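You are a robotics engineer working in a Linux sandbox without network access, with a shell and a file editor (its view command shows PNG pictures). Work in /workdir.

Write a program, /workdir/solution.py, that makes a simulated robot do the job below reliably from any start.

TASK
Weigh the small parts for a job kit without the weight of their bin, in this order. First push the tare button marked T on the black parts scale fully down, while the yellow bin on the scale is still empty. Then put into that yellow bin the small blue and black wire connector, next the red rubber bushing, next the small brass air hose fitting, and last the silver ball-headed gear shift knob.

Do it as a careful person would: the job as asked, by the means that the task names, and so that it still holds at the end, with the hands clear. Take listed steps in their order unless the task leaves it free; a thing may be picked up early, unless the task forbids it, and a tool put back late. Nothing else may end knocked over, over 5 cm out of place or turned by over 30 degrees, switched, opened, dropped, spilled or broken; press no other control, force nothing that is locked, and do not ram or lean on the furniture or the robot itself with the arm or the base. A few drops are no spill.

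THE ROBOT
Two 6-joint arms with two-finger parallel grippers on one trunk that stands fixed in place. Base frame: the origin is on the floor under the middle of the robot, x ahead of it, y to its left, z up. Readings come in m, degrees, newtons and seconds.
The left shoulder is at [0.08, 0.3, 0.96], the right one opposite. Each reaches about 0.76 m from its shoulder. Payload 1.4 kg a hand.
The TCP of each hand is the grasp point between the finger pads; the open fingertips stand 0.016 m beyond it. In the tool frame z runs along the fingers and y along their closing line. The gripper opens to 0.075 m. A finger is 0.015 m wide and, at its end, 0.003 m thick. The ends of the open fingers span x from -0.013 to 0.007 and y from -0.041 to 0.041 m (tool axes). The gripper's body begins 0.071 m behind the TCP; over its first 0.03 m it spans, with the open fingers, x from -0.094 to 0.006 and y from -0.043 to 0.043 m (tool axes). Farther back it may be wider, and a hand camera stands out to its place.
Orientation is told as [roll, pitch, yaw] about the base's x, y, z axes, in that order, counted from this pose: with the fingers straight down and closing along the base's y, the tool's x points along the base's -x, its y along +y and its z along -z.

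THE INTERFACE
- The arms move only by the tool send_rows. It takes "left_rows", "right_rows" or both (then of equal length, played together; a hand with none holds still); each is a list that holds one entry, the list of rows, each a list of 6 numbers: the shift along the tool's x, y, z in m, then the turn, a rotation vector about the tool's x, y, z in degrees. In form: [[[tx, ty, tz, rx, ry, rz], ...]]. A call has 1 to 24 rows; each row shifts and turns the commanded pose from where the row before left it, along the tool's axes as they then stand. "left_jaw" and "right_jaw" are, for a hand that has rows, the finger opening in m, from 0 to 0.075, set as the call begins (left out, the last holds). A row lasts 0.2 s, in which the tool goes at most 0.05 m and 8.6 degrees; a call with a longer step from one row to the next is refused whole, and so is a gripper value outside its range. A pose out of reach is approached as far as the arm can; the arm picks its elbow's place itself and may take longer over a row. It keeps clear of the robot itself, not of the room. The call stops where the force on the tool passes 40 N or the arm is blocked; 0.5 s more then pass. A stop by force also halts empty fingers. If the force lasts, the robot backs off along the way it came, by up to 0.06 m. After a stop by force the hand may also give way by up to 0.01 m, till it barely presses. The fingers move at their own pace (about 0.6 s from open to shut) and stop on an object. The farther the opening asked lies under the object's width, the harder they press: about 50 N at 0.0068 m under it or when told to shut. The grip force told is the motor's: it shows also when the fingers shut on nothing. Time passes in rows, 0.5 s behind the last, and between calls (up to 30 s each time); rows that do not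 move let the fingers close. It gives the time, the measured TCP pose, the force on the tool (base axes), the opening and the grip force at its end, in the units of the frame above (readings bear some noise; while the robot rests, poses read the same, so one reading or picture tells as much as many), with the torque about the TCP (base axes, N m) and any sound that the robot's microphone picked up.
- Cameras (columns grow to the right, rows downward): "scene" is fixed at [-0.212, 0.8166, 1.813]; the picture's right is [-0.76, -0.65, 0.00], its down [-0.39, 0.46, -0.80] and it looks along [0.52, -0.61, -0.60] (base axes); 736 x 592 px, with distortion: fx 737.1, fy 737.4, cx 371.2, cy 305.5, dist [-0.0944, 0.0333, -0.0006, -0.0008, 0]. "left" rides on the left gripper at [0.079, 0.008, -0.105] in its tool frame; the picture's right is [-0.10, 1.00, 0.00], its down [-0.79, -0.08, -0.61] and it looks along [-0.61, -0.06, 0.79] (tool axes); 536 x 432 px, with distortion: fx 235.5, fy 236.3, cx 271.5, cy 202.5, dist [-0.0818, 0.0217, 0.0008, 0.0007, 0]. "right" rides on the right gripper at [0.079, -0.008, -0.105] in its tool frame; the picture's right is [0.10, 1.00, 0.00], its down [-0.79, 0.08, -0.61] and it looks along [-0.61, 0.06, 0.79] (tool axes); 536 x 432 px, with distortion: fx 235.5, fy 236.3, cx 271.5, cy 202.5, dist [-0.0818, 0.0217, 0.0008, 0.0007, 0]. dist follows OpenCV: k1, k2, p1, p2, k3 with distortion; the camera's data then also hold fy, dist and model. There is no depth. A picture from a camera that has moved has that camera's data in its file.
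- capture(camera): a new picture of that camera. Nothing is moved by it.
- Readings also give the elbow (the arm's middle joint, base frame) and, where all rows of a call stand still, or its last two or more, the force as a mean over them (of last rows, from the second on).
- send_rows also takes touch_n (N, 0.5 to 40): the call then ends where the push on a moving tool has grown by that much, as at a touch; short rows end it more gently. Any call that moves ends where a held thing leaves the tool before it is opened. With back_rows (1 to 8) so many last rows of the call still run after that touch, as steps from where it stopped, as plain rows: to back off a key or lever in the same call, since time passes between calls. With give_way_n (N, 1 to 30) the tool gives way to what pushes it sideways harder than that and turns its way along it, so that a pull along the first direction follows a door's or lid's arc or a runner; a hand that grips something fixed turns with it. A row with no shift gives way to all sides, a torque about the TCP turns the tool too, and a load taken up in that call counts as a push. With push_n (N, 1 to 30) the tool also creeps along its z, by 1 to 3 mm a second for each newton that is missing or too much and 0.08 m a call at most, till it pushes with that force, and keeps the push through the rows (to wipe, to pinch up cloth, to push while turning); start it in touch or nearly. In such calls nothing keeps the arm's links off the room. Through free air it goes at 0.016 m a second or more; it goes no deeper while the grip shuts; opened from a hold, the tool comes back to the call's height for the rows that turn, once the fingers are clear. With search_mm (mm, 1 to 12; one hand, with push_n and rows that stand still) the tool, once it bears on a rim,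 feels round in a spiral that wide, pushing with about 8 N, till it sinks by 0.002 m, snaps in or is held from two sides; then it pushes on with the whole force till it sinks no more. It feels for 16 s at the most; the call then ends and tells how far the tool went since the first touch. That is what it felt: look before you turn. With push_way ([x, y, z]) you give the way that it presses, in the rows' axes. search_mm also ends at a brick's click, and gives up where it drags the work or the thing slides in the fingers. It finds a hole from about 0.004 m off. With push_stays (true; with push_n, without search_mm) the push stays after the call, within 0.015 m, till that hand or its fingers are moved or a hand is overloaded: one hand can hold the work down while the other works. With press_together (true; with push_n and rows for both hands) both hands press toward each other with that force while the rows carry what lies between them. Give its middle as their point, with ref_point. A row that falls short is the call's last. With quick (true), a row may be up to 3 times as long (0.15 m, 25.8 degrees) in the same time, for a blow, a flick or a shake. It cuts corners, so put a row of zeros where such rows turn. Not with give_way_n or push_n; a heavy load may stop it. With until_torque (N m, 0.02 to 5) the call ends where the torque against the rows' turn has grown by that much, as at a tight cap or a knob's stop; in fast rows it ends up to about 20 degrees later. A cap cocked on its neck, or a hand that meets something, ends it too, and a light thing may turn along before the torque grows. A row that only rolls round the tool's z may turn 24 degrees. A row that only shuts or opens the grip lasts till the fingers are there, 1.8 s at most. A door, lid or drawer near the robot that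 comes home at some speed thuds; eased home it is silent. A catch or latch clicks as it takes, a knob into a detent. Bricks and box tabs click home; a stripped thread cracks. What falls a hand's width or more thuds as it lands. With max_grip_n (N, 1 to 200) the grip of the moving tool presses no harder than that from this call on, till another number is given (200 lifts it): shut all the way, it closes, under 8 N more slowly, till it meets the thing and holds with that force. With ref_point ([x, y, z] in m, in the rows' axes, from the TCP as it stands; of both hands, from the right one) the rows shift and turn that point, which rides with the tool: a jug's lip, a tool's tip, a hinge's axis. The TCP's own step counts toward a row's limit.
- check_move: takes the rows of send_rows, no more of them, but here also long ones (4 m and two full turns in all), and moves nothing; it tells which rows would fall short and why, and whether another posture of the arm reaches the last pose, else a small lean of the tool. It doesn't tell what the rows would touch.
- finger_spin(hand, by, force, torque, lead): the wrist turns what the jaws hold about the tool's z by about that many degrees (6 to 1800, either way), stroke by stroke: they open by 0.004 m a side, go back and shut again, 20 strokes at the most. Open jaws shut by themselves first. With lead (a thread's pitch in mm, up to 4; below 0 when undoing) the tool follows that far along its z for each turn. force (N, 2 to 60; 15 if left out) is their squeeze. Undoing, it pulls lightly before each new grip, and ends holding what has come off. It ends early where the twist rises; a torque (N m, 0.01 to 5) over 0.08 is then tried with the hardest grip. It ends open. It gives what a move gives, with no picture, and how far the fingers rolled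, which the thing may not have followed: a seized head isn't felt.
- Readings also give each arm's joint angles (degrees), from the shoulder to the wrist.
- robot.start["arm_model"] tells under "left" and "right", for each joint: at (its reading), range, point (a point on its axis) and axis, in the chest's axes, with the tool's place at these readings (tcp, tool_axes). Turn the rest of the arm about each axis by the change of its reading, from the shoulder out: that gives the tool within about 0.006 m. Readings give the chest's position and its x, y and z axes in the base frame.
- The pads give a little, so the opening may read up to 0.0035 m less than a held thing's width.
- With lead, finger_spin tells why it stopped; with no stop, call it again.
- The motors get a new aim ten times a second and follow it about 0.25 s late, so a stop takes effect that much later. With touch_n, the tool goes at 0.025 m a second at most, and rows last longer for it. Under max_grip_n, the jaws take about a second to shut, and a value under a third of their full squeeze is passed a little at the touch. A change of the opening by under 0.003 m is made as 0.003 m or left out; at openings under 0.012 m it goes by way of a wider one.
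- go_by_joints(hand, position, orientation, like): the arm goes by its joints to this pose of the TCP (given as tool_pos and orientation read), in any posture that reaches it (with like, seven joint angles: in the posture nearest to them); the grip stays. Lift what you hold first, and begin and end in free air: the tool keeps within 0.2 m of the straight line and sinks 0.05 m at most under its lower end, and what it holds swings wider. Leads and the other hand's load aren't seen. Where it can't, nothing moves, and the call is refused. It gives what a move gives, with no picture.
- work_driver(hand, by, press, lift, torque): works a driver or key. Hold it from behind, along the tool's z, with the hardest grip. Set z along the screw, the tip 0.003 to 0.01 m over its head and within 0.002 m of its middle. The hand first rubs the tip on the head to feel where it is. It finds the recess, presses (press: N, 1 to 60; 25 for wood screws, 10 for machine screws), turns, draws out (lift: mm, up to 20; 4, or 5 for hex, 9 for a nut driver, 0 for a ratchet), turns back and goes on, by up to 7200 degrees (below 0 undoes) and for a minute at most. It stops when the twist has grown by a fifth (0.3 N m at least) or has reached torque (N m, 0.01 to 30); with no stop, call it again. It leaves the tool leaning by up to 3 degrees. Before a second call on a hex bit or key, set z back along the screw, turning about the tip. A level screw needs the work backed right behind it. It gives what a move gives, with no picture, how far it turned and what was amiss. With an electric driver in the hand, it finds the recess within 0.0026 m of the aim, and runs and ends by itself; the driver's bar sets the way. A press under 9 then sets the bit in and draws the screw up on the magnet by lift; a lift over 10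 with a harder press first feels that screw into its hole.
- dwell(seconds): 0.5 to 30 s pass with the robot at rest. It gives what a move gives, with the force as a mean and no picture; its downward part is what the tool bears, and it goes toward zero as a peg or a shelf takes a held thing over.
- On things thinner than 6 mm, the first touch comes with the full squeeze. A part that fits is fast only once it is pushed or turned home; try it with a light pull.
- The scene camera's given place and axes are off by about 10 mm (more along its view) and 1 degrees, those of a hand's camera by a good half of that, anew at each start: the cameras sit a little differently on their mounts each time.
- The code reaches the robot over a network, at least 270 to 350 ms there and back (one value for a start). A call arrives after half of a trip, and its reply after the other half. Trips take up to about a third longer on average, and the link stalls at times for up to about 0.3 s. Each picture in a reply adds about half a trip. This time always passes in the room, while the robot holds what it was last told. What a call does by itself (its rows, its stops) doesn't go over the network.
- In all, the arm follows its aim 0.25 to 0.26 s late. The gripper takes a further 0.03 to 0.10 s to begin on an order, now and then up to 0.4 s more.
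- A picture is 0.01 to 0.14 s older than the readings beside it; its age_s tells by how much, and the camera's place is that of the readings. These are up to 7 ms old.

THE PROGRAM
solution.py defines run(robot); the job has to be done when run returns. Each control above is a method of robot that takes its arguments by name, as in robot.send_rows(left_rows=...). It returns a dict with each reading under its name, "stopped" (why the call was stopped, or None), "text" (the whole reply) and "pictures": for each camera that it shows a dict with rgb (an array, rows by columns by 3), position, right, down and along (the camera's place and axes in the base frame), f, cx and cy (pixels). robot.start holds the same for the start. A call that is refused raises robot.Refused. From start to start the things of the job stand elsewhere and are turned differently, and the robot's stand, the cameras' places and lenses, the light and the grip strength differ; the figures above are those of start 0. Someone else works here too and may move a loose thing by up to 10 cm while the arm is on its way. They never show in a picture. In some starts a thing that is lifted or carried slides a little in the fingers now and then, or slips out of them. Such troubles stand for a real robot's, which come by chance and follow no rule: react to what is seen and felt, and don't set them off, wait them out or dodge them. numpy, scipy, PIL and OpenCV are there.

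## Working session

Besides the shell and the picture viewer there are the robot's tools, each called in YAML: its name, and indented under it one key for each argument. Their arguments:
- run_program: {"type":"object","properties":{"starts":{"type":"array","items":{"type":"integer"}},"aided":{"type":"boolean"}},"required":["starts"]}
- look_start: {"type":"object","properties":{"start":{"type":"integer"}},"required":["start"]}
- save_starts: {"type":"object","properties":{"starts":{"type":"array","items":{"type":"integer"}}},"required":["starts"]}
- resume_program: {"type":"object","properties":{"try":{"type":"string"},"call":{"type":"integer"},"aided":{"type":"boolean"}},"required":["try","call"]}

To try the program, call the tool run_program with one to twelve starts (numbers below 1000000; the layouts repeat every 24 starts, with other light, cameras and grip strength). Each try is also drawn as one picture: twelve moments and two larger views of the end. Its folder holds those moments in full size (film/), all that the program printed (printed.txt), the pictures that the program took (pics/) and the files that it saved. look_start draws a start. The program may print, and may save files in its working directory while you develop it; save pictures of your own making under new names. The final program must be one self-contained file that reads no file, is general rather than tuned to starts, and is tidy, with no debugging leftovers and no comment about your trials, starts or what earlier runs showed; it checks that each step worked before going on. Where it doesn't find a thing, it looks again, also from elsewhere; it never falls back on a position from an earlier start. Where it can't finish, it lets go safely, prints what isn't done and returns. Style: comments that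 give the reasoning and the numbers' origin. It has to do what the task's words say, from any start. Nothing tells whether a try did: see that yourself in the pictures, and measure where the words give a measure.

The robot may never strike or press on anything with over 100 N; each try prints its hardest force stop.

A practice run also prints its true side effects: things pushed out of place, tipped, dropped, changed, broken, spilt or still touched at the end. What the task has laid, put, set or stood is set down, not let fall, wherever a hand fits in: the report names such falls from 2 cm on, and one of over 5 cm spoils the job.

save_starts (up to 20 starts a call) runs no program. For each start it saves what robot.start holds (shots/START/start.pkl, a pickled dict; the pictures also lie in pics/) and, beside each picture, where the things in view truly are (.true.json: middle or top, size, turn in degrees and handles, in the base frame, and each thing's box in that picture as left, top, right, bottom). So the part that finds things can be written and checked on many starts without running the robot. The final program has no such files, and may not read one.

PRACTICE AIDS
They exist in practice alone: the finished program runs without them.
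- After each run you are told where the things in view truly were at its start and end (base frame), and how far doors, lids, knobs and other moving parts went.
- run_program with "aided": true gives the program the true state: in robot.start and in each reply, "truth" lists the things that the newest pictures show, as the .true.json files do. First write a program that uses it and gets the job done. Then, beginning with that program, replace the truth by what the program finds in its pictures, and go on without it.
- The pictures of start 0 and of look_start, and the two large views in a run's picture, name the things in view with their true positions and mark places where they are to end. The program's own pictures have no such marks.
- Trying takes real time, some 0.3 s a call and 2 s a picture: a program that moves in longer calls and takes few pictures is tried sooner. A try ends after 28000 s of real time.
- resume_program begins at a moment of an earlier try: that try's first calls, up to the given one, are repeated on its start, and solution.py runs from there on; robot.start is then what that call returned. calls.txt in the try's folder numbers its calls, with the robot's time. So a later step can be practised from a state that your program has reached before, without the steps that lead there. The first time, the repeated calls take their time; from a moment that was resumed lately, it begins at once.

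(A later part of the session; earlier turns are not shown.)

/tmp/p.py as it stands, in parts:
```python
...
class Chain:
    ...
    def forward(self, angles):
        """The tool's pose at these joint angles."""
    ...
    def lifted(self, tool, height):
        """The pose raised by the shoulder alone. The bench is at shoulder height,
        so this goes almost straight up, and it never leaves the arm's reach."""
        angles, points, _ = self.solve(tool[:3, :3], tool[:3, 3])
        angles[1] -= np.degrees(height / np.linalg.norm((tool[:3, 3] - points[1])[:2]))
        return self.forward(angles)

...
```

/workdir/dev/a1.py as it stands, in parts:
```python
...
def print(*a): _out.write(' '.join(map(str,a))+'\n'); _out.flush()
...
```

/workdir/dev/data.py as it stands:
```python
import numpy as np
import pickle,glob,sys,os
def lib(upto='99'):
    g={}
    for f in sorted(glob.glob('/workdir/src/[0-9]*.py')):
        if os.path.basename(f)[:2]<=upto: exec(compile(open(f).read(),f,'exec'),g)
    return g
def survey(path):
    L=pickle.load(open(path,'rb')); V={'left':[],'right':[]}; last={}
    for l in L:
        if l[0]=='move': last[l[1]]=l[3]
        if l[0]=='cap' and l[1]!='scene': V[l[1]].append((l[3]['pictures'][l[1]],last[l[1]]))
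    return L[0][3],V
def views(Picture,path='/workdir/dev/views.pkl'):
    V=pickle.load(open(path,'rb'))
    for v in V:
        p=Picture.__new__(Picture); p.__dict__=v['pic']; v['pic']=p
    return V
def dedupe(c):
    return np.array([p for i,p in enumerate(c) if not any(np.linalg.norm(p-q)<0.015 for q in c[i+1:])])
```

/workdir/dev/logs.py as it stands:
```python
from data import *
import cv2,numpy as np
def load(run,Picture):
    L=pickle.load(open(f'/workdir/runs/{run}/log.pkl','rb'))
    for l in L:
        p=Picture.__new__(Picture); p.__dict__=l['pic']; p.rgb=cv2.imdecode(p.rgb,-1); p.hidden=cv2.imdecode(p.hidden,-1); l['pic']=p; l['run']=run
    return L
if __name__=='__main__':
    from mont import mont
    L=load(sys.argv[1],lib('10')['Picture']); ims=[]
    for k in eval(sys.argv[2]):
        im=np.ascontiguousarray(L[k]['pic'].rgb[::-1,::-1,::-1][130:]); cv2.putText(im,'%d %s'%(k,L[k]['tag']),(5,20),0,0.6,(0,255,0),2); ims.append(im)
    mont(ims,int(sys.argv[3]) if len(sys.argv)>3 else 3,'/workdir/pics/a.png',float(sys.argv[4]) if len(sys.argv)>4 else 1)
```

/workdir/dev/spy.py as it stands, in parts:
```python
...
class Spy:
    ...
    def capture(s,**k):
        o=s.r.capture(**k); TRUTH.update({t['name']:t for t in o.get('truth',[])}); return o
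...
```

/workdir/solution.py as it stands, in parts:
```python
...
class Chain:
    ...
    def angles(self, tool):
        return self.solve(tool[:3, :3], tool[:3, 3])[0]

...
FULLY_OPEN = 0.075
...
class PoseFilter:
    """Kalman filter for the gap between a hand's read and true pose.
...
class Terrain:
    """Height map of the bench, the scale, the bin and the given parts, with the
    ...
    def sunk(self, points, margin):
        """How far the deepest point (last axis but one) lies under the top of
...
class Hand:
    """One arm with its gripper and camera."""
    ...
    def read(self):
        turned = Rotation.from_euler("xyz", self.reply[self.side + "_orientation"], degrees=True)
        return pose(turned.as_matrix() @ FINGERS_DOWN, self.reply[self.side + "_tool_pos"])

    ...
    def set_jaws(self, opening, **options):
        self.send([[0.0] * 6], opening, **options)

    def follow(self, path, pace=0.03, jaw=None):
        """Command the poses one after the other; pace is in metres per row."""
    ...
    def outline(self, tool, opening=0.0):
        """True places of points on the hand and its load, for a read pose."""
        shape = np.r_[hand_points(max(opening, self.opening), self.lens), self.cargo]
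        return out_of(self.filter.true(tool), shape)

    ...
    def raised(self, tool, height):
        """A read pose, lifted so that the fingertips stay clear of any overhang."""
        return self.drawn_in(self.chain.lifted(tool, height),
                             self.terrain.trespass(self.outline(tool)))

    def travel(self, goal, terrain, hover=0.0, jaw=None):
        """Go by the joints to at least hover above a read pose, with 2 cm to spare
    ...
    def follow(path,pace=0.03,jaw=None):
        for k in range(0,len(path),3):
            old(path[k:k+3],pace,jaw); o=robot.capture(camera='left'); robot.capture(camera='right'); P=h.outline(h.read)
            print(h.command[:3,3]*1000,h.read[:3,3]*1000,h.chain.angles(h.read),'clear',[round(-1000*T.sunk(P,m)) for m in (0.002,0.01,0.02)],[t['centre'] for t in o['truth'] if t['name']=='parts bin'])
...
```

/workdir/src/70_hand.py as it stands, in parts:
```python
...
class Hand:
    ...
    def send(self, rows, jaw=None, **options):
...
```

```bash
cd /workdir; cat src/30_bin.py src/40_parts.py
```

```text
# ------------------------------------------------- the bin, used as a landmark

# The bin's frame lies in the middle of its underside, with +y toward the front,
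# which is half as high as the other walls; the side walls slope down to it.
BIN_HALF_WIDTH, BIN_HALF_LENGTH, BIN_HEIGHT = 0.0525, 0.09, 0.075
BIN_WALL, BIN_FRONT_HEIGHT, BIN_SLOPE_START = 0.003, 0.0375, 0.054
BIN_CORNERS = np.array([
    [x, y, z] for x in (-BIN_HALF_WIDTH, BIN_HALF_WIDTH) for y, z in [
        (-BIN_HALF_LENGTH, 0), (BIN_HALF_LENGTH, 0), (BIN_HALF_LENGTH, BIN_FRONT_HEIGHT),
        (BIN_SLOPE_START, BIN_HEIGHT), (-BIN_HALF_LENGTH, BIN_HEIGHT)]])
# Heights of the bench and of the scale's plate. Each hand measures its own
# height against the bin, so an error of a centimetre or two here cancels.
BENCH = 0.93
PLATE = BENCH + 0.018
# The scale's plate in the bin's frame, and the floor of the bin.
SCALE_X, SCALE_Y = (-0.128, 0.092), (-0.085, 0.085)
BIN_FLOOR = PLATE + BIN_WALL


def rim_height(y):
    return np.interp(y, [BIN_SLOPE_START, BIN_HALF_LENGTH], [BIN_HEIGHT, BIN_FRONT_HEIGHT])


def behind_bin(bin_frame, eyes, points, short=0.0):
    """Whether a wall of the bin stands between the eyes and the points; a wall
    within short of a point does not count."""
    eyes, points = into(bin_frame, eyes), into(bin_frame, points)
    points = points + short * unit(eyes - points)
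    blocked = False
    half = [BIN_HALF_WIDTH, BIN_HALF_LENGTH]
    for axis, sign in product((0, 1), (-1, 1)):
        share = (sign * half[axis] - eyes[..., axis]) / ((points - eyes)[..., axis] + 1e-9)
        meet = eyes + share[..., None] * (points - eyes)
        blocked = blocked | ((share > 0) & (share < 1) & (abs(meet[..., 1 - axis]) < half[1 - axis])
                             & (meet[..., 2] < rim_height(meet[..., 1])))
    return blocked


def yellowness(rgb):
    """High on the bin; low on the mat, and on wood and paper, which hold blue."""
    red, green, blue = np.moveaxis(rgb.astype(np.float32), -1, 0)
    return np.minimum(red, 1.2 * green) - blue


def yellow_mask(rgb):
    hue, saturation, value = cv2.split(cv2.cvtColor(rgb, cv2.COLOR_RGB2HSV))
    return (hue >= 18) & (hue <= 33) & (saturation > 160) & (value > 70)


def guess_bin(picture):
    """Rough poses of the bin, one for each broad yellow patch that fits its outline."""
    # The holes are the label on the front; opening by 11 pixels takes the cord out.
    mask = ndimage.binary_fill_holes(yellow_mask(picture.rgb)) & (picture.hidden == 0)
    mask = cv2.morphologyEx(mask.astype(np.uint8), cv2.MORPH_OPEN, np.ones((11, 11), np.uint8))
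    _, _, stats, middles = cv2.connectedComponentsWithStats(mask)
    guesses = []
    for middle in middles[1:][stats[1:, cv2.CC_STAT_AREA] > 1000]:
        # A finger may cut the bin in two, so all the yellow nearby counts.
        patch = mask & cv2.circle(np.zeros_like(mask), middle.astype(int).tolist(), 100, 1, -1)

        def overlap(place, patch=patch):
            corners = picture.project(out_of(flat_pose(*place), BIN_CORNERS))
            painted = cv2.fillConvexPoly(np.zeros_like(mask), cv2.convexHull(
                (corners * 16).astype(np.int32)), 1, shift=4) & (picture.hidden == 0)
            return np.count_nonzero(painted & patch) / np.count_nonzero(painted | patch)

        # The height is left free, since the hand's own tilt is not yet known.
        x, y, _ = picture.on_level(middle, PLATE + BIN_HEIGHT / 2)[0]
        value, place = max((climb(overlap, np.array([x, y, PLATE, yaw]), [0.015] * 3 + [0.2])
                            for yaw in np.radians(np.arange(0, 360, 30))), key=lambda fit: fit[0])
        if value > 0.7 and abs(place[2] - PLATE) < 0.06:
            guesses.append(flat_pose(*place[:2], PLATE, place[3]))
    return guesses


def bin_outline(picture, bin_frame):
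    """Points along the bin's outline, their pixels and outward normals."""
    corners = out_of(bin_frame, BIN_CORNERS)
    local = into(picture.frame, corners)
    # The hull is taken as seen toward the bin, which holds even if a corner
    # lies beside the lens.
    toward = unit(local.mean(0))
    sideways = unit(np.cross([0, 1, 0], toward))
    flat = local @ np.c_[sideways, np.cross(toward, sideways)] / np.maximum(
        local @ toward, 1e-3)[:, None]
    order = ConvexHull(flat).vertices
    points, ways = [], []
    for ends in np.c_[order, np.roll(order, -1)]:
        # No edge joins the tops of the two slopes; the bin is open there.
        if np.all(BIN_CORNERS[ends, 1] == BIN_SLOPE_START):
            continue
        first, last = corners[ends]
        count = int(np.linalg.norm(last - first) / 0.004)
        points += list(np.linspace(first, last, count + 1)[1:-1])
        ways += [unit(last - first)] * (count - 1)
    points = np.array(points)
    pixels = picture.project(points)
    along = picture.project(points + 1e-4 * np.array(ways)) - pixels
    return points, pixels, unit(along[:, ::-1] * [1, -1])


class PoseFilter:
    """Kalman filter for the gap between a hand's read and true pose.

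    "True" means relative to the bin as first located, which is all the job needs.
    The gap is modelled by its causes, so that what is learnt in one posture
    carries over to the next; every picture that shows the bin corrects it.
    """

    # Spreads before the first picture, in the order of the state.
    SPREAD = np.r_[
        np.radians([0.15, 0.15, 0.15, 0.25, 0.25, 0.3]),  # play in each joint
        np.radians([0.8, 0.8, 0.8, 1.5, 1.5, 1.5]),  # zero of each joint
        np.radians([1.5, 1.5, 3.0]),  # sag of the lifting joints per metre of lever
        [0.003] * 3, np.radians([2.0] * 3),  # seat of the hand on the wrist
        [0.015, 0.015, 0.006], np.radians([0.3, 0.3, 2.0]),  # pose of the bin
        0.5]  # pixels by which blur widens a bright outline
    PLAY, BIN_SLIDE = slice(0, 6), [21, 22, 26]

    def __init__(self, chain, bin_frame):
        self.chain, self.bin_frame = chain, bin_frame
        self.state = np.zeros(len(self.SPREAD))
        self.covariance = np.diag(self.SPREAD ** 2)

    def effects(self, read):
        """The twist of the tool that each entry of the state causes, for one
        read pose or a stack of them."""
        rotation, tcp = read[..., :3, :3], read[..., None, :3, 3]
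        _, points, axes = self.chain.solve(rotation, tcp[..., 0, :])
        levers = np.linalg.norm((points[..., 4:5, :] - points)[..., :2], axis=-1, keepdims=True)
        tool_axes, base_axes = rotation.swapaxes(-1, -2), np.eye(3) + 0 * rotation

        def about(ways, centre):
            return np.concatenate([np.cross(ways, tcp - centre), ways], -1)

        def along(ways):
            return np.concatenate([ways, 0 * ways], -1)

        joints = about(axes, points)
        return np.concatenate(
            [joints, joints, (joints * levers)[..., 1:4, :],
             along(tool_axes), about(tool_axes, tcp),
             along(base_axes), about(base_axes, self.bin_frame[:3, 3]),
             0 * joints[..., :1, :]], -2).swapaxes(-1, -2)

    def true(self, read):
        return nudged(read, self.effects(read) @ self.state)

    def to_read(self, true):
        """The reading at which the hand truly has this pose."""
        read = true
        for _ in range(3):
            read = nudged(true, -self.effects(read) @ self.state)
        return read

    def doubt_bin(self):
        """Allow for the bin having been nudged on the scale."""
        self.covariance[self.BIN_SLIDE, self.BIN_SLIDE] += np.array([0.002, 0.002, 0.015]) ** 2

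    def correct(self, picture, read, mount):
        """Fit the bin's outline and give the picture its true camera pose.
        Tells how many points of the outline agree."""
        # The play is taken up anew by every move.
        self.state[self.PLAY] = self.covariance[self.PLAY] = self.covariance[:, self.PLAY] = 0
        self.covariance[self.PLAY, self.PLAY] = np.diag(self.SPREAD[self.PLAY] ** 2)
        # Only seven mixtures of the state show: the twist and the widening.
        shown = np.r_[self.effects(read), np.eye(len(self.state))[-1:]]
        expected, doubt = shown @ self.state, shown @ self.covariance @ shown.T
        fit = self.fit_outline(picture, lambda twist: nudged(read, twist) @ mount,
                               expected, doubt)
        agreeing = 0
        if fit is not None:
            found, left_doubt, agreeing = fit
            gain = self.covariance @ shown.T @ np.linalg.inv(doubt)
            self.state += gain @ (found - expected)
            self.covariance += gain @ (left_doubt - doubt) @ gain.T
        picture.frame = self.true(read) @ mount
        # From right over the bin, too little of its outline may show to tell.
        in_view = picture.shows(bin_outline(picture, self.bin_frame)[1], 4)
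        picture.lacks_bin = fit is None and in_view.sum() > 40
        return agreeing

    def fit_outline(self, picture, camera_at, expected, doubt):
        yellow = yellowness(picture.rgb)
        mask = cv2.GaussianBlur(yellow_mask(picture.rgb).astype(np.float32), (0, 0), 1.0)
        found, weight = expected.copy(), np.linalg.inv(doubt)
        # The clean mask guides the wide search; the plain colour has the finer edge.
        for image, least, reach in ([(mask, 0.3, reach) for reach in (40, 25, 15, 8, 5)]
                                    + [(yellow, 15, 3), (yellow, 15, 2)]):
            picture.frame = camera_at(found[:6])
            points, pixels, normals = bin_outline(picture, self.bin_frame)
            # The label on the front has edges of its own, just inside the bin's.
            on_front = into(self.bin_frame, points)[:, 1] > BIN_SLOPE_START
            offset, fall = find_edges(image, pixels, normals, reach, on_front)
            seen = pixels + offset[:, None] * normals
            in_view = picture.shows(pixels, 4)
            sure = (in_view & (fall > least) & picture.shows(seen + 2 * normals)
                    & (sample(mask, seen - 3 * normals) > 0.5))
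            if sure.sum() < 15:
                return None
            points, normals, seen = points[sure], normals[sure], seen[sure]

            def misses(trial, points=points, normals=normals, seen=seen):
                pixels = picture.pixels(into(camera_at(trial[:6]), points))
                return ((pixels - seen) * normals).sum(1) + trial[6]

            for _ in range(3):
                miss, slope = slopes(misses, found)
                # Neighbours along an edge err alike, so each counts as good to
                # half the reach only; far outliers count hardly at all.
                trust = 1 / (1 + (3 * miss / reach) ** 2) / (reach / 2) ** 2
                information = weight + slope.T @ (trust[:, None] * slope)
                found -= np.linalg.solve(
                    information, slope.T @ (trust * miss) + weight @ (found - expected))
        agreeing = (np.abs(misses(found)) < 1).sum()
        if agreeing < max(15, 0.55 * in_view.sum()):
            return None
        return found, np.linalg.inv(information), agreeing


def locate_bin(shots):
    """The bin's frame that agrees best with all (hand, picture, read) shots, or None."""
    best, most = None, 0
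    for guess in [guess for _, picture, _ in shots for guess in guess_bin(picture)]:
        # Each round moves the bin to where the hands' filters would have it.
        for _ in range(6):
            slide, agreeing = np.zeros(6), 0
            for hand, picture, read in shots:
                trial = PoseFilter(hand.chain, guess)
                agreeing += trial.correct(picture, read, hand.mount)
                slide[[0, 1, 5]] += trial.state[trial.BIN_SLIDE] / len(shots)
            guess = nudged(guess, -slide)
        if agreeing > most:
            best, most = guess, agreeing
    return best

# ----------------------------------------------------------------- the parts

def block(xs, ys, zs):
    return grid(*(np.linspace(low, high, 2 + int((high - low) / 0.009))
                  for low, high in (xs, ys, zs)))


def rod(*rings):
    """Points of a round body, from (x, z, diameter) of its level cross sections."""
    angles = np.linspace(0, 2 * np.pi, 12, endpoint=False)
    return np.concatenate([np.c_[x + width / 2 * np.cos(angles), width / 2 * np.sin(angles),
                                 np.full(12, z)] for x, z, width in rings])


# A grip: the point between the pads, the part's width there, and a price for
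# being less secure. The jaws close along `along` (flat faces) or square to
# `around` (round bodies); a ball has neither.
Grip = namedtuple("Grip", "point width price along around", defaults=(0.0, None, None))
# The price of grips at an end of a part, for when it has fallen against a wall.
LAST_RESORT = 6.0


@dataclass(eq=False)
class Kind:
    """What is known of one part, in its own frame; z = 0 is its underside."""

    name: str
    pieces: list  # convex, each as a cloud of points
    rests: list  # the ways it can lie, as rotation vectors in degrees
    grips: list
    low_middle: float  # height of its middle when it lies
    spot: float  # its preferred place along the bin
    sure: float  # a match that other things on the bench hardly reach
    coloured: int = 2  # so many pieces, from the first, show its colour
    gap: int = 1  # mm; highlights and holes up to this size count as coloured
    halo: int = 30  # mm; its colour within this distance speaks against a match
    pivot: tuple = None  # the point by which it is found; else its middle

    def __post_init__(self):
        self.body = np.concatenate(self.pieces)
        self.middle = (self.body.min(0) + self.body.max(0)) / 2
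        self.pivot = self.middle if self.pivot is None else np.array(self.pivot)


X_AXIS, Y_AXIS, Z_AXIS = np.eye(3)
BALL_RADIUS, BALL_HEIGHT, STEM_END = 0.016, 0.018, 0.056

# Sizes were measured in calibrated hand-camera pictures.
# The spots fill the bin from the back, so that the hand which comes in over the
# low front never has to pass over a part.
CONNECTOR = Kind(
    "wire connector",
    pieces=[block((-0.0255, -0.001), (-0.0085, 0.0085), (0, 0.011)),
            rod((0.018, 0.013, 0.0075), (0.020, 0.023, 0.0075), (0.022, 0.033, 0.0075)),
            block((-0.001, 0.023), (-0.01, 0.01), (0, 0.013))],
    rests=[(0, 0, 0), (90, 0, 0), (-90, 0, 0), (0, 155, 0)],
    grips=[Grip((0.004, 0, 0.007), 0.020, along=Y_AXIS),
           Grip((-0.001, 0, 0.007), 0.049, 0.6, along=X_AXIS),
           Grip((0.002, 0, 0.007), 0.013, 0.3, along=Z_AXIS),
           Grip((0.0205, 0, 0.025), 0.008, 1.2, around=Z_AXIS),
           Grip((-0.016, 0, 0.006), 0.017, LAST_RESORT, along=Y_AXIS),
           Grip((-0.016, 0, 0.006), 0.011, LAST_RESORT, along=Z_AXIS)],
    low_middle=0.012, spot=-0.06, sure=0.58)
BUSHING = Kind(
    "rubber bushing",
    pieces=[rod((0, 0, 0.016), (0, 0, 0.037), (0, 0.004, 0.037)),
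            rod((0, 0.004, 0.032), (0, 0.015, 0.032), (0, 0.027, 0.032), (0, 0.027, 0.016))],
    rests=[(0, 0, 0), (180, 0, 0), (0, 96, 0)],
    grips=[Grip((0, 0, 0.015), 0.033, around=Z_AXIS),
           Grip((0, 0, 0.021), 0.033, 0.3, around=Z_AXIS),
           Grip((0, 0, 0.0135), 0.027, 0.1, along=Z_AXIS)],
    low_middle=0.0135, spot=-0.025, sure=0.78, gap=17)
FITTING = Kind(
    "air fitting",
    pieces=[rod((0, 0, 0.0175), (0, 0.010, 0.0175)),
            rod((0, 0.010, 0.012), (0, 0.020, 0.012), (0, 0.030, 0.0105), (0, 0.038, 0.008))],
    rests=[(0, 0, 0), (0, 97, 0)],
    grips=[Grip((0, 0, 0.017), 0.012, around=Z_AXIS),
           Grip((0, 0, 0.026), 0.011, 0.4, around=Z_AXIS),
           Grip((0, 0, 0.033), 0.010, LAST_RESORT, around=Z_AXIS),
           Grip((0, 0, 0.006), 0.018, LAST_RESORT, around=Z_AXIS),
           Grip((0, 0, 0.019), 0.038, LAST_RESORT, along=Z_AXIS)],
    low_middle=0.012, spot=0.015, sure=0.73, gap=7, halo=10)
KNOB = Kind(
    "shift knob",
    pieces=[rod(*[(0, BALL_HEIGHT + BALL_RADIUS * np.sin(angle), 2 * BALL_RADIUS * np.cos(angle))
                  for angle in np.radians([-75, -40, 0, 40, 75])]),
            block((0.015, STEM_END), (-0.004, 0.004), (0.003, 0.017)),
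            block((-0.01, 0.01), (-0.01, 0.01), (0, 0.003))],
    rests=[(0, 0, 0), (80, 0, 0), (-80, 0, 0)],
    grips=[Grip((0, 0, BALL_HEIGHT), 2 * BALL_RADIUS),
           Grip((0.03, 0, 0.01), 0.008, 2 * LAST_RESORT, along=Y_AXIS),
           Grip((0.03, 0, 0.01), 0.014, 2 * LAST_RESORT, along=Z_AXIS)],
    low_middle=0.015, spot=0.055, sure=0.68, pivot=(0, 0, BALL_HEIGHT))
JOB_ORDER = [CONNECTOR, BUSHING, FITTING, KNOB]
```

```bash
cd /workdir; cat src/50_vision.py
```

```text
# ------------------------------------------------------------- finding things

def support(bin_frame, points):
    """Height of what lies under the points: bin floor, scale plate or bench."""
    x, y, _ = np.moveaxis(into(bin_frame, points), -1, 0)
    return np.select([(abs(x) < BIN_HALF_WIDTH) & (abs(y) < BIN_HALF_LENGTH),
                      (x > SCALE_X[0]) & (x < SCALE_X[1]) & (abs(y) < SCALE_Y[1])],
                     [BIN_FLOOR, PLATE], BENCH)


def in_bin(bin_frame, points):
    return support(bin_frame, points) == BIN_FLOOR


def at_hand(bin_frame, points):
    """Whether points lie on the stretch of bench that the hands can work on. The
    scale stands 1 cm from the bench's edge."""
    x, y, _ = np.moveaxis(into(bin_frame, points), -1, 0)
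    return (x > SCALE_X[0] - 0.025) & (x < 0.2) & (abs(y) < 0.5)


def resting(kind, rest, x, y, yaw, level):
    """The frame of a part that lies in one of its ways, its pivot over x, y."""
    rotation = turn([0, 0, yaw]) @ turn(np.radians(rest))
    pivot = rotation @ kind.pivot
    return pose(rotation, [x - pivot[0], y - pivot[1], level - (kind.body @ rotation[2]).min()])


def likeness(kind, rgb, inside):
    """How much each pixel's colour is the part's, from 0 to 1.

    Measured hues (degrees) and saturations: bushing -2 to 5 and over 0.7; fitting
    30 to 40 and over 0.73; wood about 40 and 0.53; bin about 46 and 0.9. The
    connector has 220 to 230 and over 0.6, but inside the bin, where the light is
    yellow, it is only just bluer than red.
    """
    rgb = rgb.astype(np.float32)
    hue, saturation, value = cv2.split(cv2.cvtColor(rgb, cv2.COLOR_RGB2HSV))
    saturation = saturation * value / (value + 8)  # dark pixels are mostly noise

    def within(low, high, fade):
        off = abs((hue - (low + high) / 2 + 180) % 360 - 180) - (high - low) / 2
        return np.clip(1 - off / fade, 0, 1)

    if kind is CONNECTOR and inside:
        return np.clip(0.4 + 2.5 * (rgb[..., 2] - rgb[..., 0]) / (value + 8), 0, 1)
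    if kind is CONNECTOR:
        return within(218, 245, 12) * np.clip(saturation / 0.65, 0, 1)
    if kind is BUSHING:
        return within(-4, 8, 14) * np.clip(saturation / 0.4 - 0.8, 0, 1)
    return (within(26, 33, 12) if inside else within(27, 40, 12)) * np.clip(saturation / 0.8, 0, 1)


class Patch:
    """The surroundings of a spot in a picture, straightened, at 1 mm a pixel."""

    def __init__(self, picture, spot, bin_frame, half):
        self.eye, self.half = picture.frame[:3, 3], half
        self.distance = np.linalg.norm(spot - self.eye)
        toward = unit(spot - self.eye)
        right = unit(np.cross(toward, UP))
        self.axes = np.c_[right, np.cross(toward, right), toward]
        steps = np.arange(-half, half + 1) * 0.001
        plane = spot + steps[None, :, None] * right + steps[:, None, None] * self.axes[:, 1]
        source = picture.project(plane)
        self.rgb = cv2.remap(picture.rgb, source.astype(np.float32), None, cv2.INTER_LINEAR,
                             borderMode=cv2.BORDER_REPLICATE)
        self.shown = (picture.shows(source)
                      & ~behind_bin(bin_frame, self.eye, plane, 0.02)).astype(np.float32)

    def pixels(self, points):
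        local = (points - self.eye) @ self.axes
        return local[..., :2] / local[..., 2:] * self.distance * 1000 + self.half


class ColourPatch(Patch):
    """Judges a pose by how well the part's outline covers its colour."""

    def __init__(self, kind, picture, spot, bin_frame):
        super().__init__(picture, spot, bin_frame, 45)
        self.kind = kind
        like = likeness(kind, self.rgb, in_bin(bin_frame, spot))
        # Wood and bin are somewhat like brass, so the surroundings set the zero.
        ground = cv2.medianBlur((like * 255).astype(np.uint8), 75 if kind is BUSHING else 51) / 255
        like = np.clip(2 * (like - ground) / (1.05 - ground) - 0.4, 0, 1).astype(np.float32)
        # Closing bridges the highlights on brass and the bushing's bore.
        gap = cv2.getStructuringElement(cv2.MORPH_ELLIPSE, (kind.gap, kind.gap))
        like = cv2.morphologyEx(like, cv2.MORPH_OPEN, np.ones((3, 3), np.uint8))
        self.evidence = cv2.morphologyEx(like, cv2.MORPH_CLOSE, gap) * self.shown

    def paint(self, frame):
        """Where the part shows its colour; nearer pieces cover farther ones."""
        image = np.zeros(self.shown.shape, np.uint8)
        pieces = [out_of(frame, piece) for piece in self.kind.pieces]
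        for k in np.argsort([-np.linalg.norm(piece.mean(0) - self.eye) for piece in pieces]):
            hull = cv2.convexHull((self.pixels(pieces[k]) * 16).astype(np.int32))
            cv2.fillConvexPoly(image, hull, int(k < self.kind.coloured), shift=4)
        return image.astype(np.float32)

    def pull(self, frame):
        """The level shift, of up to 25 mm, that lays the part on the most colour."""
        cover = cv2.matchTemplate(np.pad(self.evidence, 25), self.paint(frame), cv2.TM_CCORR)
        ray = self.axes @ np.r_[(np.array(cv2.minMaxLoc(cover)[3]) - 25) / 1000, self.distance]
        straight = self.axes[:, 2] * self.distance
        return (ray * straight[2] / ray[2] - straight)[:2]

    def match(self, frame):
        painted = self.paint(frame)
        common = np.vdot(painted, self.evidence)
        # A third of what is out of sight counts as amiss, so glimpses rank low.
        expected = (2 * np.vdot(painted, self.shown) + painted.sum()) / 3
        around = cv2.dilate(painted, np.ones((2 * self.kind.halo + 1,) * 2, np.uint8))
        return common / (np.vdot(around, self.evidence) + expected - common + 1)


CIRCLE = np.c_[np.cos(np.arange(24) * np.pi / 12), np.sin(np.arange(24) * np.pi / 12)]


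class Shading:
    """Cues for the knob, which mirrors its surroundings and has no fixed colour.
    They hardly depend on brightness or contrast."""

    def __init__(self, rgb, shown):
        rgb = rgb.astype(np.float32)
        image = cv2.GaussianBlur(np.log(rgb + 20), (0, 0), 0.9)
        dx, dy = (cv2.Sobel(image, -1, *order, scale=1 / 8) for order in ((1, 0), (0, 1)))
        slope = np.sqrt((dx * dx + dy * dy).mean(2)) + 1e-6
        # The slope's direction as a doubled angle, so that its sign drops out.
        scale = shown / (slope * (slope + 0.03))
        self.cosine, self.sine = (dx * dx - dy * dy).mean(2) * scale, (2 * dx * dy).mean(2) * scale
        self.light = image.mean(2)
        self.grey = np.clip(2.2 - 4 * np.ptp(rgb, axis=2) / (rgb.max(2) + 8), 0, 1) * shown
        self.red, self.shown = likeness(BUSHING, rgb, False), shown.astype(np.float32)

    def edge(self, pixels, normals):
        """Near 1 on an edge with that normal, near -1 on one across it."""
        x, y = np.moveaxis(unit(normals), -1, 0)
        return sample(self.cosine, pixels) * (x * x - y * y) + sample(self.sine, pixels) * 2 * x * y

    def ball(self, centre, rim, inside):
        """How much a circle, with rim as offsets from its centre, looks like the
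        ball: brightest in the middle, shaded in rings, and grey unless it mirrors
        the inside of the bin. Red rings are the bushing or printed digits."""
        def ring(image, share):
            return sample(image, centre + share * rim)

        rings = sum(self.edge(centre + share * rim, rim) for share in (1, 0.8, 0.55))
        dome = np.tanh((ring(self.light, 0.35) - ring(self.light, 0.85)) / 0.15)
        colour = np.where(inside, ring(self.shown, 0.4).mean(-1), ring(self.grey, 0.4).mean(-1))
        return (rings + dome).mean(-1) / 3 * colour * (1 - ring(self.red, 0.7).mean(-1)) ** 2


class KnobPatch(Patch):
    """Judges a pose of the knob by its ball and by the edges of its stem."""

    def __init__(self, _, picture, spot, bin_frame):
        super().__init__(picture, spot, bin_frame, 70)
        self.shading, self.inside = Shading(self.rgb, self.shown), in_bin(bin_frame, spot)

    def pull(self, _):
        return np.zeros(2)

    def match(self, frame):
        centre, radius = self.pixels(out_of(frame, KNOB.pivot)), BALL_RADIUS * 1000
        stem_pixels = self.pixels(out_of(frame, KNOB.pieces[1]))
        corners = cv2.convexHull(stem_pixels.astype(np.float32))[:, 0]
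        sides = np.roll(corners, -1, 0) - corners
        points = corners + np.linspace(0.05, 0.95, 8)[:, None, None] * sides
        off_ball = np.linalg.norm(points - centre, axis=2) > radius + 2
        weight = np.linalg.norm(sides, axis=1) * off_ball
        stem = self.shading.edge(points, sides[:, ::-1] * [1, -1])
        # The added weight keeps a stem that would lie hidden from scoring by luck.
        return (0.8 * self.shading.ball(centre, radius * CIRCLE, self.inside)
                + 0.4 * (stem * weight).sum() / (weight.sum() + 200))


def patch_of(kind, picture, spot, bin_frame):
    return (KnobPatch if kind is KNOB else ColourPatch)(kind, picture, spot, bin_frame)


Sighting = namedtuple("Sighting", "match frame")


def fit_part(kind, pictures, spot, bin_frame):
    """The resting pose near a spot that agrees best with all the pictures."""
    patches = [patch_of(kind, picture, spot, bin_frame) for picture in pictures]
    level = support(bin_frame, spot)
    fits = []
    for rest in kind.rests:
        def match(place, rest=rest):
            frame = resting(kind, rest, *place, level)
            return np.mean([patch.match(frame) for patch in patches])

        guesses = []
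        for yaw in np.radians(np.arange(0, 360, 10)):
            pull = patches[-1].pull(resting(kind, rest, *spot[:2], yaw, level))
            guesses.append(np.r_[spot[:2] + pull, yaw])
        for guess in sorted(guesses, key=match)[-3:]:
            value, place = climb(match, guess, np.array([0.003, 0.003, 0.15]))
            # The first way of lying is the usual one, and wins a close race.
            fits.append(Sighting(value - 0.03 * (rest != kind.rests[0]),
                                 resting(kind, rest, *place, level)))
    return max(fits, key=lambda fit: fit.match)


def aim_at(kind, picture, frame, bin_frame):
    """The pose shifted, square to the line of sight, onto the part as pictured."""
    patch = patch_of(kind, picture, out_of(frame, kind.pivot), bin_frame)

    def merit(shift):
        # The pose is already good to a few mm, so a shift has to earn its way.
        return patch.match(shifted(frame, patch.axes[:, :2] @ shift)) - shift @ shift / 0.02 ** 2

    start = max(grid(*[np.arange(-0.012, 0.0121, 0.002)] * 2), key=merit)
    frame = shifted(frame, patch.axes[:, :2] @ climb(merit, start, np.array([0.001, 0.001]))[1])
    return Sighting(patch.match(frame), frame)


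def coloured_spots(kind, picture, bin_frame):
    """Places of blobs that have the part's colour and about its size."""
    spots = []
    for inside in (False, True):
        mask = (likeness(kind, picture.rgb, inside) > (0.8 if kind is FITTING else 0.6))
        mask = cv2.morphologyEx((mask & (picture.hidden == 0)).astype(np.uint8), cv2.MORPH_CLOSE,
                                np.ones((3, 3), np.uint8))
        _, _, stats, middles = cv2.connectedComponentsWithStats(mask)
        for count, pixel in zip(stats[1:, cv2.CC_STAT_AREA], middles[1:]):
            for level in (BIN_FLOOR, PLATE, BENCH):
                spot = picture.on_level(pixel, level + 0.012)[0]
                if support(bin_frame, spot) >= level:
                    break
            area = count * (into(picture.frame, spot)[2] / picture.focal[0]) ** 2
            if (count > 12 and 0.4e-4 < area < 25e-4 and at_hand(bin_frame, spot)
                    and in_bin(bin_frame, spot) == inside
                    and not behind_bin(bin_frame, picture.frame[:3, 3], spot)):
                spots.append(spot)
    return spots


def ball_spots(picture, bin_frame):
    """The few places where a grey ball of the knob's size is likeliest to lie."""
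    xs, ys = np.arange(-0.15, 0.2, 0.003), np.arange(-0.5, 0.5, 0.003)
    spots = out_of(bin_frame, grid(xs, ys, [0]))
    spots[:, 2] = support(bin_frame, spots) + BALL_HEIGHT
    eye, score = picture.frame[:3, 3], np.zeros(len(spots))
    near = (picture.shows(picture.project(spots), 8) & ~behind_bin(bin_frame, eye, spots)
            & (np.linalg.norm(spots - eye, axis=1) < 0.55))
    toward = unit(spots[near] - eye)
    right = unit(np.cross(toward, UP))
    rim = BALL_RADIUS * CIRCLE @ np.stack([right, np.cross(toward, right)], 1)
    centres = picture.project(spots[near, None])
    score[near] = Shading(picture.rgb, picture.hidden == 0).ball(
        centres, picture.project(spots[near, None] + rim) - centres, in_bin(bin_frame, spots[near]))
    peaks = score == ndimage.maximum_filter(score.reshape(len(xs), -1), 11).ravel()
    return [spots[k] for k in np.argsort(-score * peaks)[:3] if score[k] > 0.33]


def find_part(kind, picture, bin_frame):
    """All sightings of a part in one picture, the best first."""
    spots = (ball_spots(picture, bin_frame) if kind is KNOB
             else coloured_spots(kind, picture, bin_frame))
    return sorted((fit_part(kind, [picture], spot, bin_frame) for spot in spots),
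                  key=lambda sighting: -sighting.match)


Panel = namedtuple("Panel", "button text text_width legible")


def read_scale(picture, bin_frame):
    """The top of the T button and the width of the display's text, or None."""
    # The strip of the plate before the bin, seen from above at 0.5 mm a pixel and
    # at the height of the button's top, 3 mm over the plate.
    xs, ys = np.arange(-0.065, -0.145, -0.0005), np.arange(0.07, -0.11, -0.0005)
    points = out_of(bin_frame, grid(xs, ys, [0.003])).reshape(len(xs), len(ys), 3)
    pixels = picture.project(points)
    shown = picture.shows(pixels)
    pale = sample(picture.rgb.min(2).astype(np.float32), pixels) * shown

    def seek(image, template):
        _, likeness, _, (column, row) = cv2.minMaxLoc(
            cv2.matchTemplate(image, template, cv2.TM_CCOEFF_NORMED))
        return likeness, row + len(template) // 2, column + template.shape[1] // 2

    # The display is a pale window of 24 by 61 mm on the black plate.
    window_seen, row, column = seek(pale[:, :260], np.pad(np.ones((48, 122), np.float32), 8))
    window = np.s_[row - 20:row + 21, column - 57:column + 58]
    text = pale[window]
    darkest = text[4:-4, 2:-2].min(0)
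    ink = np.flatnonzero(darkest < (np.percentile(darkest, 95) + darkest.min()) / 2)
    # The white T, 10 mm high and 9 mm wide, stands 55 mm to the right of the
    # window's middle, and is sought within 6 mm of there.
    letter = np.zeros((37, 37), np.float32)
    letter[9:13, 10:27] = letter[9:28, 17:20] = 1
    near = np.s_[row - 30:row + 31, column + 80:column + 141]
    letter_seen, row, column = seek(pale[near], cv2.GaussianBlur(letter, (0, 0), 2))
    if window_seen < 0.55 or letter_seen < 0.6 or len(ink) == 0 or not shown[window].all():
        return None
    # On fewer pixels than this the digits run together.
    legible = ConvexHull(pixels[window].reshape(-1, 2)).volume > 550
    return Panel(points[near][row, column], text, np.ptp(ink) * 0.0005, legible)


def text_change(first, second):
    """How much two pictures of the display differ, over the worst digit."""
    first, second = (cv2.GaussianBlur(panel.text, (0, 0), 1.0) for panel in (first, second))
    second = second[4:-4, 14:-14]
    column, row = cv2.minMaxLoc(cv2.matchTemplate(first, second, cv2.TM_CCOEFF_NORMED))[3]
    first = first[row:row + second.shape[0], column:column + second.shape[1]]
    first, second = ((text - text.mean()) / text.std() for text in (first, second))
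    return ndimage.uniform_filter1d(((first - second) ** 2).mean(0), 19).max()
```

```bash
cd /workdir/dev; cat > p3.py <<'EOF'
from data import *; globals().update(lib('70'))
from logs import load
L=load('016_start88',Picture); q=[q for q in pickle.load(open('../runs/016_start88/plans.pkl','rb')) if q['kind']=='air fitting'][0]
src=''.join(open(f).read() for f in sorted(__import__('glob').glob('../src/[0-7]*.py')))
st=pickle.load(open('../shots/0/start.pkl','rb'))
src+=f'''
def run(robot):
    from numpy import array
    np.set_printoptions(precision=1,suppress=True,linewidth=200)
    class R:
        start=dict(robot.start,arm_model={st['arm_model']!r},pictures=robot.capture(camera='left')['pictures']); Refused=robot.Refused; send_rows=robot.send_rows; capture=robot.capture
    R.start.setdefault('chest position',[0,0,.96])
    h=Hand(R,'left'); B={q['bin']!r}; h.mount={L[21]['mount']!r}; h.filter=PoseFilter(h.chain,B); h.filter.state={L[21]['state']!r}
    T=Terrain(B,[],{q['clear']!r}); h.terrain=T
    def tell(tag,cap=True):
        b=[t['centre'] for t in robot.capture(camera='left')['truth'] if t['name']=='parts bin'] if cap else ''
        print(tag,'t%.1f'%h.reply['clock'],'dz%.0f'%(1000*(h.read-h.command)[2,3]),h.chain.angles(h.command)[1:4],(h.chain.angles(h.read)-h.chain.angles(h.command))[1:4],'F',h.reply['left_ft_force'],'clear',round(-1000*T.sunk(h.outline(h.read),.002)),b)
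    tell('start'); home=h.command
    paths=[]; old=h.follow
    h.follow=lambda path,pace=0.03,jaw=None: paths.append(path)
    h.travel({L[22]['read']!r},T,jaw=FULLY_OPEN); h.follow=old; path=paths[-1]
    h.set_jaws(FULLY_OPEN); tell('open')
    for k in range(6):
        h.follow(path[k:k+1],0.002); tell('slow%d'%k,k%2)
    h.follow([h.raised(home,.02)],.004); h.follow([home],.004); tell('back')
    for k in range(6):
        h.follow(path[k:k+1]); tell('row%d'%k,k%2)
    h.follow([h.raised(home,.02)],.004); h.follow([home],.004); tell('back')
    h.follow(path[:8]); tell('fast')
'''
open('../solution.py','w').write(src)
EOF
python p3.py; echo ok
```

```text
ok
```

resume_program:
  try: "016_start88"
  call: 92
  aided: true

```text
start 88: the program ran to its end; ended at 254 s after 30 calls; force stops 0; side effects: none; picture: runs/019_start88/film.png
truly, at the start (base frame, m): parts scale tare button middle [0.544, -0.115, 0.949], slid to -0.0 (shut 0.0, open 0.002); wire connector middle [0.548, -0.188, 0.947], turned 79.0 degrees; parts bin middle [0.648, -0.06, 0.986], turned 180.0 degrees; sway bar bushing middle [0.581, -0.26, 0.943], turned -4.0 degrees; air fitting middle [0.621, 0.214, 0.949], turned -32.0 degrees; shift knob middle [0.697, 0.096, 0.947], turned -79.0 degrees; wheel cleaner bottle middle [0.627, 0.413, 1.042], turned -120.0 degrees; onboard air compressor middle [0.72, -0.412, 0.984], turned -170.0 degrees; parts scale middle [0.63, -0.06, 0.939], turned -90.0 degrees; race number card middle [0.703, -0.092, 0.93], its own corners [[0.589, -0.144, 0.931], [0.785, -0.186, 0.93], [0.816, -0.04, 0.93], [0.621, 0.003, 0.93]], 100% lying open; shop vacuum switch middle [0.632, -0.075, 0.677], turned to -0.0 degrees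 (shut 0.0, open 50.0); sunglasses middle [0.795, -0.26, 0.95], turned -180.0 degrees; bench grinder switch middle [0.809, 0.215, 0.961], turned to -0.0 degrees (shut 0.0, open 50.0); vacuum floor nozzle middle [0.744, 0.118, 0.673], turned -90.0 degrees
truly, at the end (base frame, m): parts scale tare button middle [0.544, -0.115, 0.949], slid to -0.0 (shut 0.0, open 0.002); wire connector middle [0.648, -0.108, 0.968], turned 48.0 degrees; parts bin middle [0.64, -0.056, 0.986], turned -179.0 degrees; sway bar bushing middle [0.658, -0.033, 0.965], turned 26.0 degrees; air fitting middle [0.653, 0.008, 0.97], turned -86.0 degrees; shift knob middle [0.697, 0.096, 0.947], turned -79.0 degrees; parts scale middle [0.63, -0.06, 0.939], turned -90.0 degrees; race number card middle [0.703, -0.092, 0.93], its own corners [[0.589, -0.144, 0.931], [0.785, -0.186, 0.93], [0.816, -0.04, 0.93], [0.621, 0.003, 0.93]], 100% lying open; code reader middle [0.854, -0.026, 0.94], turned -100.0 degrees; bench grinder stone middle [0.895, 0.08, 1.045], turned to 0.0 degrees (shut 0.0, open 360.0); bench grinder switch middle [0.809, 0.215, 0.961], turned to -0.0 degrees (shut 0.0, open 50.0); microfiber rag middle [0.932, -0.065, 1.134], its own corners [[0.979, -0.057, 1.085], [0.885, -0.06, 1.089], [0.89, -0.068, 1.077], [0.983, -0.066, 1.08]], 15% lying open; sunglasses middle [0.795, -0.26, 0.95], turned -180.0 degrees; onboard air compressor middle [0.72, -0.412, 0.984], turned -170.0 degrees; shop vacuum switch middle [0.632, -0.075, 0.677], turned to -0.0 degrees (shut 0.0, open 50.0); wheel cleaner bottle middle [0.627, 0.413, 1.042], turned -120.0 degrees
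truly, parts that move: parts scale tare button slides from 0 (shut) to 2 (open) mm: -0 at the start, -0 to -0 on the way, -0 at the end; shop vacuum switch turns from 0 (shut) to 50 (open) degrees: -0 at the start, -0 to -0 on the way, -0 at the end; bench grinder switch turns from 0 (shut) to 50 (open) degrees: -0 at the start, -0 to -0 on the way, -0 at the end; bench grinder stone turns from 0 (shut) to 360 (open) degrees: 0 at the start, 0 to 0 on the way, 0 at the end; bench grinder wire wheel turns from 0 (shut) to 360 (open) degrees: 0 at the start, 0 to 0 on the way, 0 at the end
start t215.1 dz0 [60.1  9.6 48.2] [0. 0. 0.] F [7.3, -2.3, -0.6] clear 65 [[0.648, -0.06, 0.986]]
open t218.0 dz1 [60.1  9.6 48.2] [-0.9  1.7 -0.9] F [-5.4, 1.8, -3.0] clear 24 [[0.648, -0.06, 0.986]]
slow0 t221.4 dz4 [57.5 11.6 48.2] [-1.1  1.5 -1. ] F [-6.6, 3.1, -2.6] clear 38 
slow1 t223.1 dz2 [55.9 13.7 48.2] [-1.5  2.8 -1.8] F [-11.0, 4.5, -6.2] clear 38 [[0.648, -0.06, 0.986]]
slow2 t225.2 dz2 [54.4 15.7 48.2] [-1.8  3.4 -2.3] F [-4.0, 2.0, -3.2] clear 38 
slow3 t227.0 dz3 [52.8 17.8 48.3] [-0.8  1.  -0.5] F [-11.6, 4.5, -4.1] clear 39 [[0.648, -0.06, 0.986]]
slow4 t229.0 dz1 [51.3 19.8 48.3] [-0.2  0.5 -0.6] F [-6.1, 4.1, -3.3] clear 36 
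slow5 t230.9 dz-4 [49.5 21.9 48.3] [-0.3  1.3 -1.1] F [5.4, -2.0, 1.0] clear 36 [[0.648, -0.06, 0.986]]
back t236.1 dz1 [60.1  9.6 48.2] [-0.8  1.5 -1. ] F [-6.1, 2.5, -1.6] clear 22 [[0.648, -0.06, 0.986]]
row0 t238.0 dz2 [57.5 11.6 48.2] [-1.4  2.5 -1.5] F [-12.9, 5.8, -4.6] clear 35 
row1 t239.3 dz-1 [55.9 13.7 48.2] [-0.   0.4 -0.4] F [4.4, -2.3, -0.6] clear 34 [[0.648, -0.06, 0.986]]
row2 t241.0 dz5 [54.4 15.7 48.2] [-1.3  2.  -1.4] F [-9.6, 4.0, -4.5] clear 38 
row3 t242.2 dz1 [52.8 17.8 48.3] [-1.   1.9 -1.4] F [1.4, -0.1, -1.0] clear 37 [[0.648, -0.06, 0.986]]
row4 t243.9 dz-2 [51.3 19.8 48.3] [-0.5  1.9 -1.9] F [2.4, 0.0, -1.8] clear 33 
row5 t245.1 dz0 [49.5 21.9 48.3] [-0.3  0.6 -0.4] F [-7.8, 4.4, -4.3] clear 42 [[0.648, -0.06, 0.986]]
back t250.3 dz10 [60.1  9.6 48.2] [-1.7  2.2 -2. ] F [3.7, -1.9, 1.2] clear 30 [[0.648, -0.06, 0.986]]
fast t253.6 dz16 [46.  26.  48.3] [-1.6  1.9 -3.4] F [-5.0, 3.9, -4.1] clear 61 [[0.64, -0.056, 0.986]]
```

```bash
cd /workdir/dev; python - <<'EOF'
s=open('p3.py').read()
a=s.index("    h.set_jaws(FULLY_OPEN); tell('open')"); b=s.index("'''\nopen(")
s=s[:a]+'''    h.set_jaws(FULLY_OPEN); tell('open')
    up=h.chain.angles(h.raised(home,.09))
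    def at(bend):
        a=up.copy(); a[1]-=(bend-a[2])*.55; a[3]-=(bend-a[2])*.45; a[2]=bend; return h.chain.forward(a)
    h.follow([at(10)],.01)
    for start in (10,18,26,40):
        for rate in (1,2,4):
            out=[]
            for n in (2,4,6):
                h.follow([at(start)],.002); h.send([[0.]*6]*3)
                h.follow([at(start+rate*(k+1)) for k in range(n)]); out.append('%+3.0f'%(1000*(h.read-h.command)[2,3])+' (F %+3.0f)'%h.reply['left_ft_force'][0])
            print('bend',start,'rate',rate,out)
'''+s[b:]
open('p4.py','w').write(s)
EOF
python p4.py; echo ok
```

```text
ok
```

resume_program:
  try: "016_start88"
  call: 92
  aided: true

```text
start 88: the program ran to its end; ended at 413 s after 113 calls; force stops 0; side effects: none; picture: runs/020_start88/film.png
truly, at the start (base frame, m): parts scale tare button middle [0.544, -0.115, 0.949], slid to -0.0 (shut 0.0, open 0.002); wire connector middle [0.548, -0.188, 0.947], turned 79.0 degrees; parts bin middle [0.648, -0.06, 0.986], turned 180.0 degrees; sway bar bushing middle [0.581, -0.26, 0.943], turned -4.0 degrees; air fitting middle [0.621, 0.214, 0.949], turned -32.0 degrees; shift knob middle [0.697, 0.096, 0.947], turned -79.0 degrees; wheel cleaner bottle middle [0.627, 0.413, 1.042], turned -120.0 degrees; onboard air compressor middle [0.72, -0.412, 0.984], turned -170.0 degrees; parts scale middle [0.63, -0.06, 0.939], turned -90.0 degrees; race number card middle [0.703, -0.092, 0.93], its own corners [[0.589, -0.144, 0.931], [0.785, -0.186, 0.93], [0.816, -0.04, 0.93], [0.621, 0.003, 0.93]], 100% lying open; shop vacuum switch middle [0.632, -0.075, 0.677], turned to -0.0 degrees (shut 0.0, open 50.0); sunglasses middle [0.795, -0.26, 0.95],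 turned -180.0 degrees; bench grinder switch middle [0.809, 0.215, 0.961], turned to -0.0 degrees (shut 0.0, open 50.0); vacuum floor nozzle middle [0.744, 0.118, 0.673], turned -90.0 degrees
truly, at the end (base frame, m): parts scale tare button middle [0.544, -0.115, 0.949], slid to -0.0 (shut 0.0, open 0.002); wire connector middle [0.654, -0.112, 0.968], turned 48.0 degrees; parts bin middle [0.648, -0.06, 0.986], turned -180.0 degrees; sway bar bushing middle [0.666, -0.038, 0.965], turned 26.0 degrees; air fitting middle [0.661, 0.003, 0.97], turned -86.0 degrees; shift knob middle [0.697, 0.096, 0.947], turned -79.0 degrees; parts scale middle [0.63, -0.06, 0.939], turned -90.0 degrees; race number card middle [0.703, -0.092, 0.93], its own corners [[0.589, -0.144, 0.931], [0.785, -0.186, 0.93], [0.816, -0.04, 0.93], [0.621, 0.003, 0.93]], 100% lying open; onboard air compressor middle [0.72, -0.412, 0.984], turned -170.0 degrees; bench grinder stone middle [0.895, 0.08, 1.045], turned to 0.0 degrees (shut 0.0, open 360.0); bench grinder switch middle [0.809, 0.215, 0.961], turned to -0.0 degrees (shut 0.0, open 50.0); code reader middle [0.854, -0.026, 0.94], turned -100.0 degrees; microfiber rag middle [0.932, -0.065, 1.134], its own corners [[0.979, -0.057, 1.085], [0.885, -0.06, 1.089], [0.89, -0.068, 1.077], [0.983, -0.066, 1.08]], 15% lying open; wheel cleaner bottle middle [0.627, 0.413, 1.042], turned -120.0 degrees; sunglasses middle [0.795, -0.26, 0.95], turned -180.0 degrees
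truly, parts that move: parts scale tare button slides from 0 (shut) to 2 (open) mm: -0 at the start, -0 to -0 on the way, -0 at the end; shop vacuum switch turns from 0 (shut) to 50 (open) degrees: -0 at the start, -0 to -0 on the way, -0 at the end; bench grinder switch turns from 0 (shut) to 50 (open) degrees: -0 at the start, -0 to -0 on the way, -0 at the end; bench grinder stone turns from 0 (shut) to 360 (open) degrees: 0 at the start, 0 to 0 on the way, 0 at the end; bench grinder wire wheel turns from 0 (shut) to 360 (open) degrees: 0 at the start, 0 to 0 on the way, 0 at the end
start t215.1 dz0 [60.1  9.6 48.2] [0. 0. 0.] F [7.3, -2.3, -0.6] clear 65 [[0.648, -0.06, 0.986]]
open t218.0 dz1 [60.1  9.6 48.2] [-0.9  1.7 -0.9] F [-5.4, 1.8, -3.0] clear 24 [[0.648, -0.06, 0.986]]
bend 10 rate 1 [' +8 (F  +0)', ' +7 (F  +2)', ' +3 (F  -8)']
bend 10 rate 2 [' +8 (F  -4)', ' +1 (F  -7)', ' -5 (F  +2)']
bend 10 rate 4 [' +9 (F  -4)', '+12 (F  -2)', ' -3 (F  -2)']
bend 18 rate 1 ['+10 (F  +2)', ' +6 (F  +8)', ' +1 (F +12)']
bend 18 rate 2 [' +3 (F  +3)', ' -3 (F  +3)', ' -1 (F +10)']
bend 18 rate 4 [' -9 (F  -0)', ' -9 (F  -8)', ' -8 (F  +8)']
bend 26 rate 1 ['+12 (F  +6)', ' +5 (F  +4)', ' -1 (F  +7)']
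bend 26 rate 2 [' +3 (F +13)', ' -0 (F  +7)', ' -1 (F  +9)']
bend 26 rate 4 [' -6 (F  +8)', ' +1 (F  +8)', ' -0 (F  +7)']
bend 40 rate 1 ['+10 (F  +6)', ' -2 (F  +8)', ' -0 (F  +6)']
bend 40 rate 2 [' -2 (F  +7)', ' +2 (F +10)', ' -0 (F  +6)']
bend 40 rate 4 [' -2 (F  +7)', ' +3 (F  +7)', ' +0 (F  +6)']
```

```bash
cd /workdir/dev; python - <<'EOF'
s=open('p3.py').read()
a=s.index("    h.set_jaws(FULLY_OPEN); tell('open')"); b=s.index("'''\nopen(")
s=s[:a]+'''    h.set_jaws(FULLY_OPEN); tell('open')
    def back(z):
        h.follow([h.chain.lifted(h.command,.04)],.01); h.follow([h.chain.lifted(home,z+.04)],.006); h.follow([h.chain.lifted(home,z)],.004); h.send([[0.]*6]*2)
    for n in (2,3,4,5,6,8):
        back(.08); h.follow([h.chain.lifted(p,.08) for p in path[:n]]); tell('air n%d'%n,False)
    back(0); h.follow(path[:10],.003); tell('half speed')
    for z in (.03,.02,.01,0):
        back(z); h.follow([h.chain.lifted(p,z) for p in path[:10]]); tell('z%.2f'%z)
'''+s[b:]
open('p4.py','w').write(s)
EOF
python p4.py; echo ok
```

```text
ok
```

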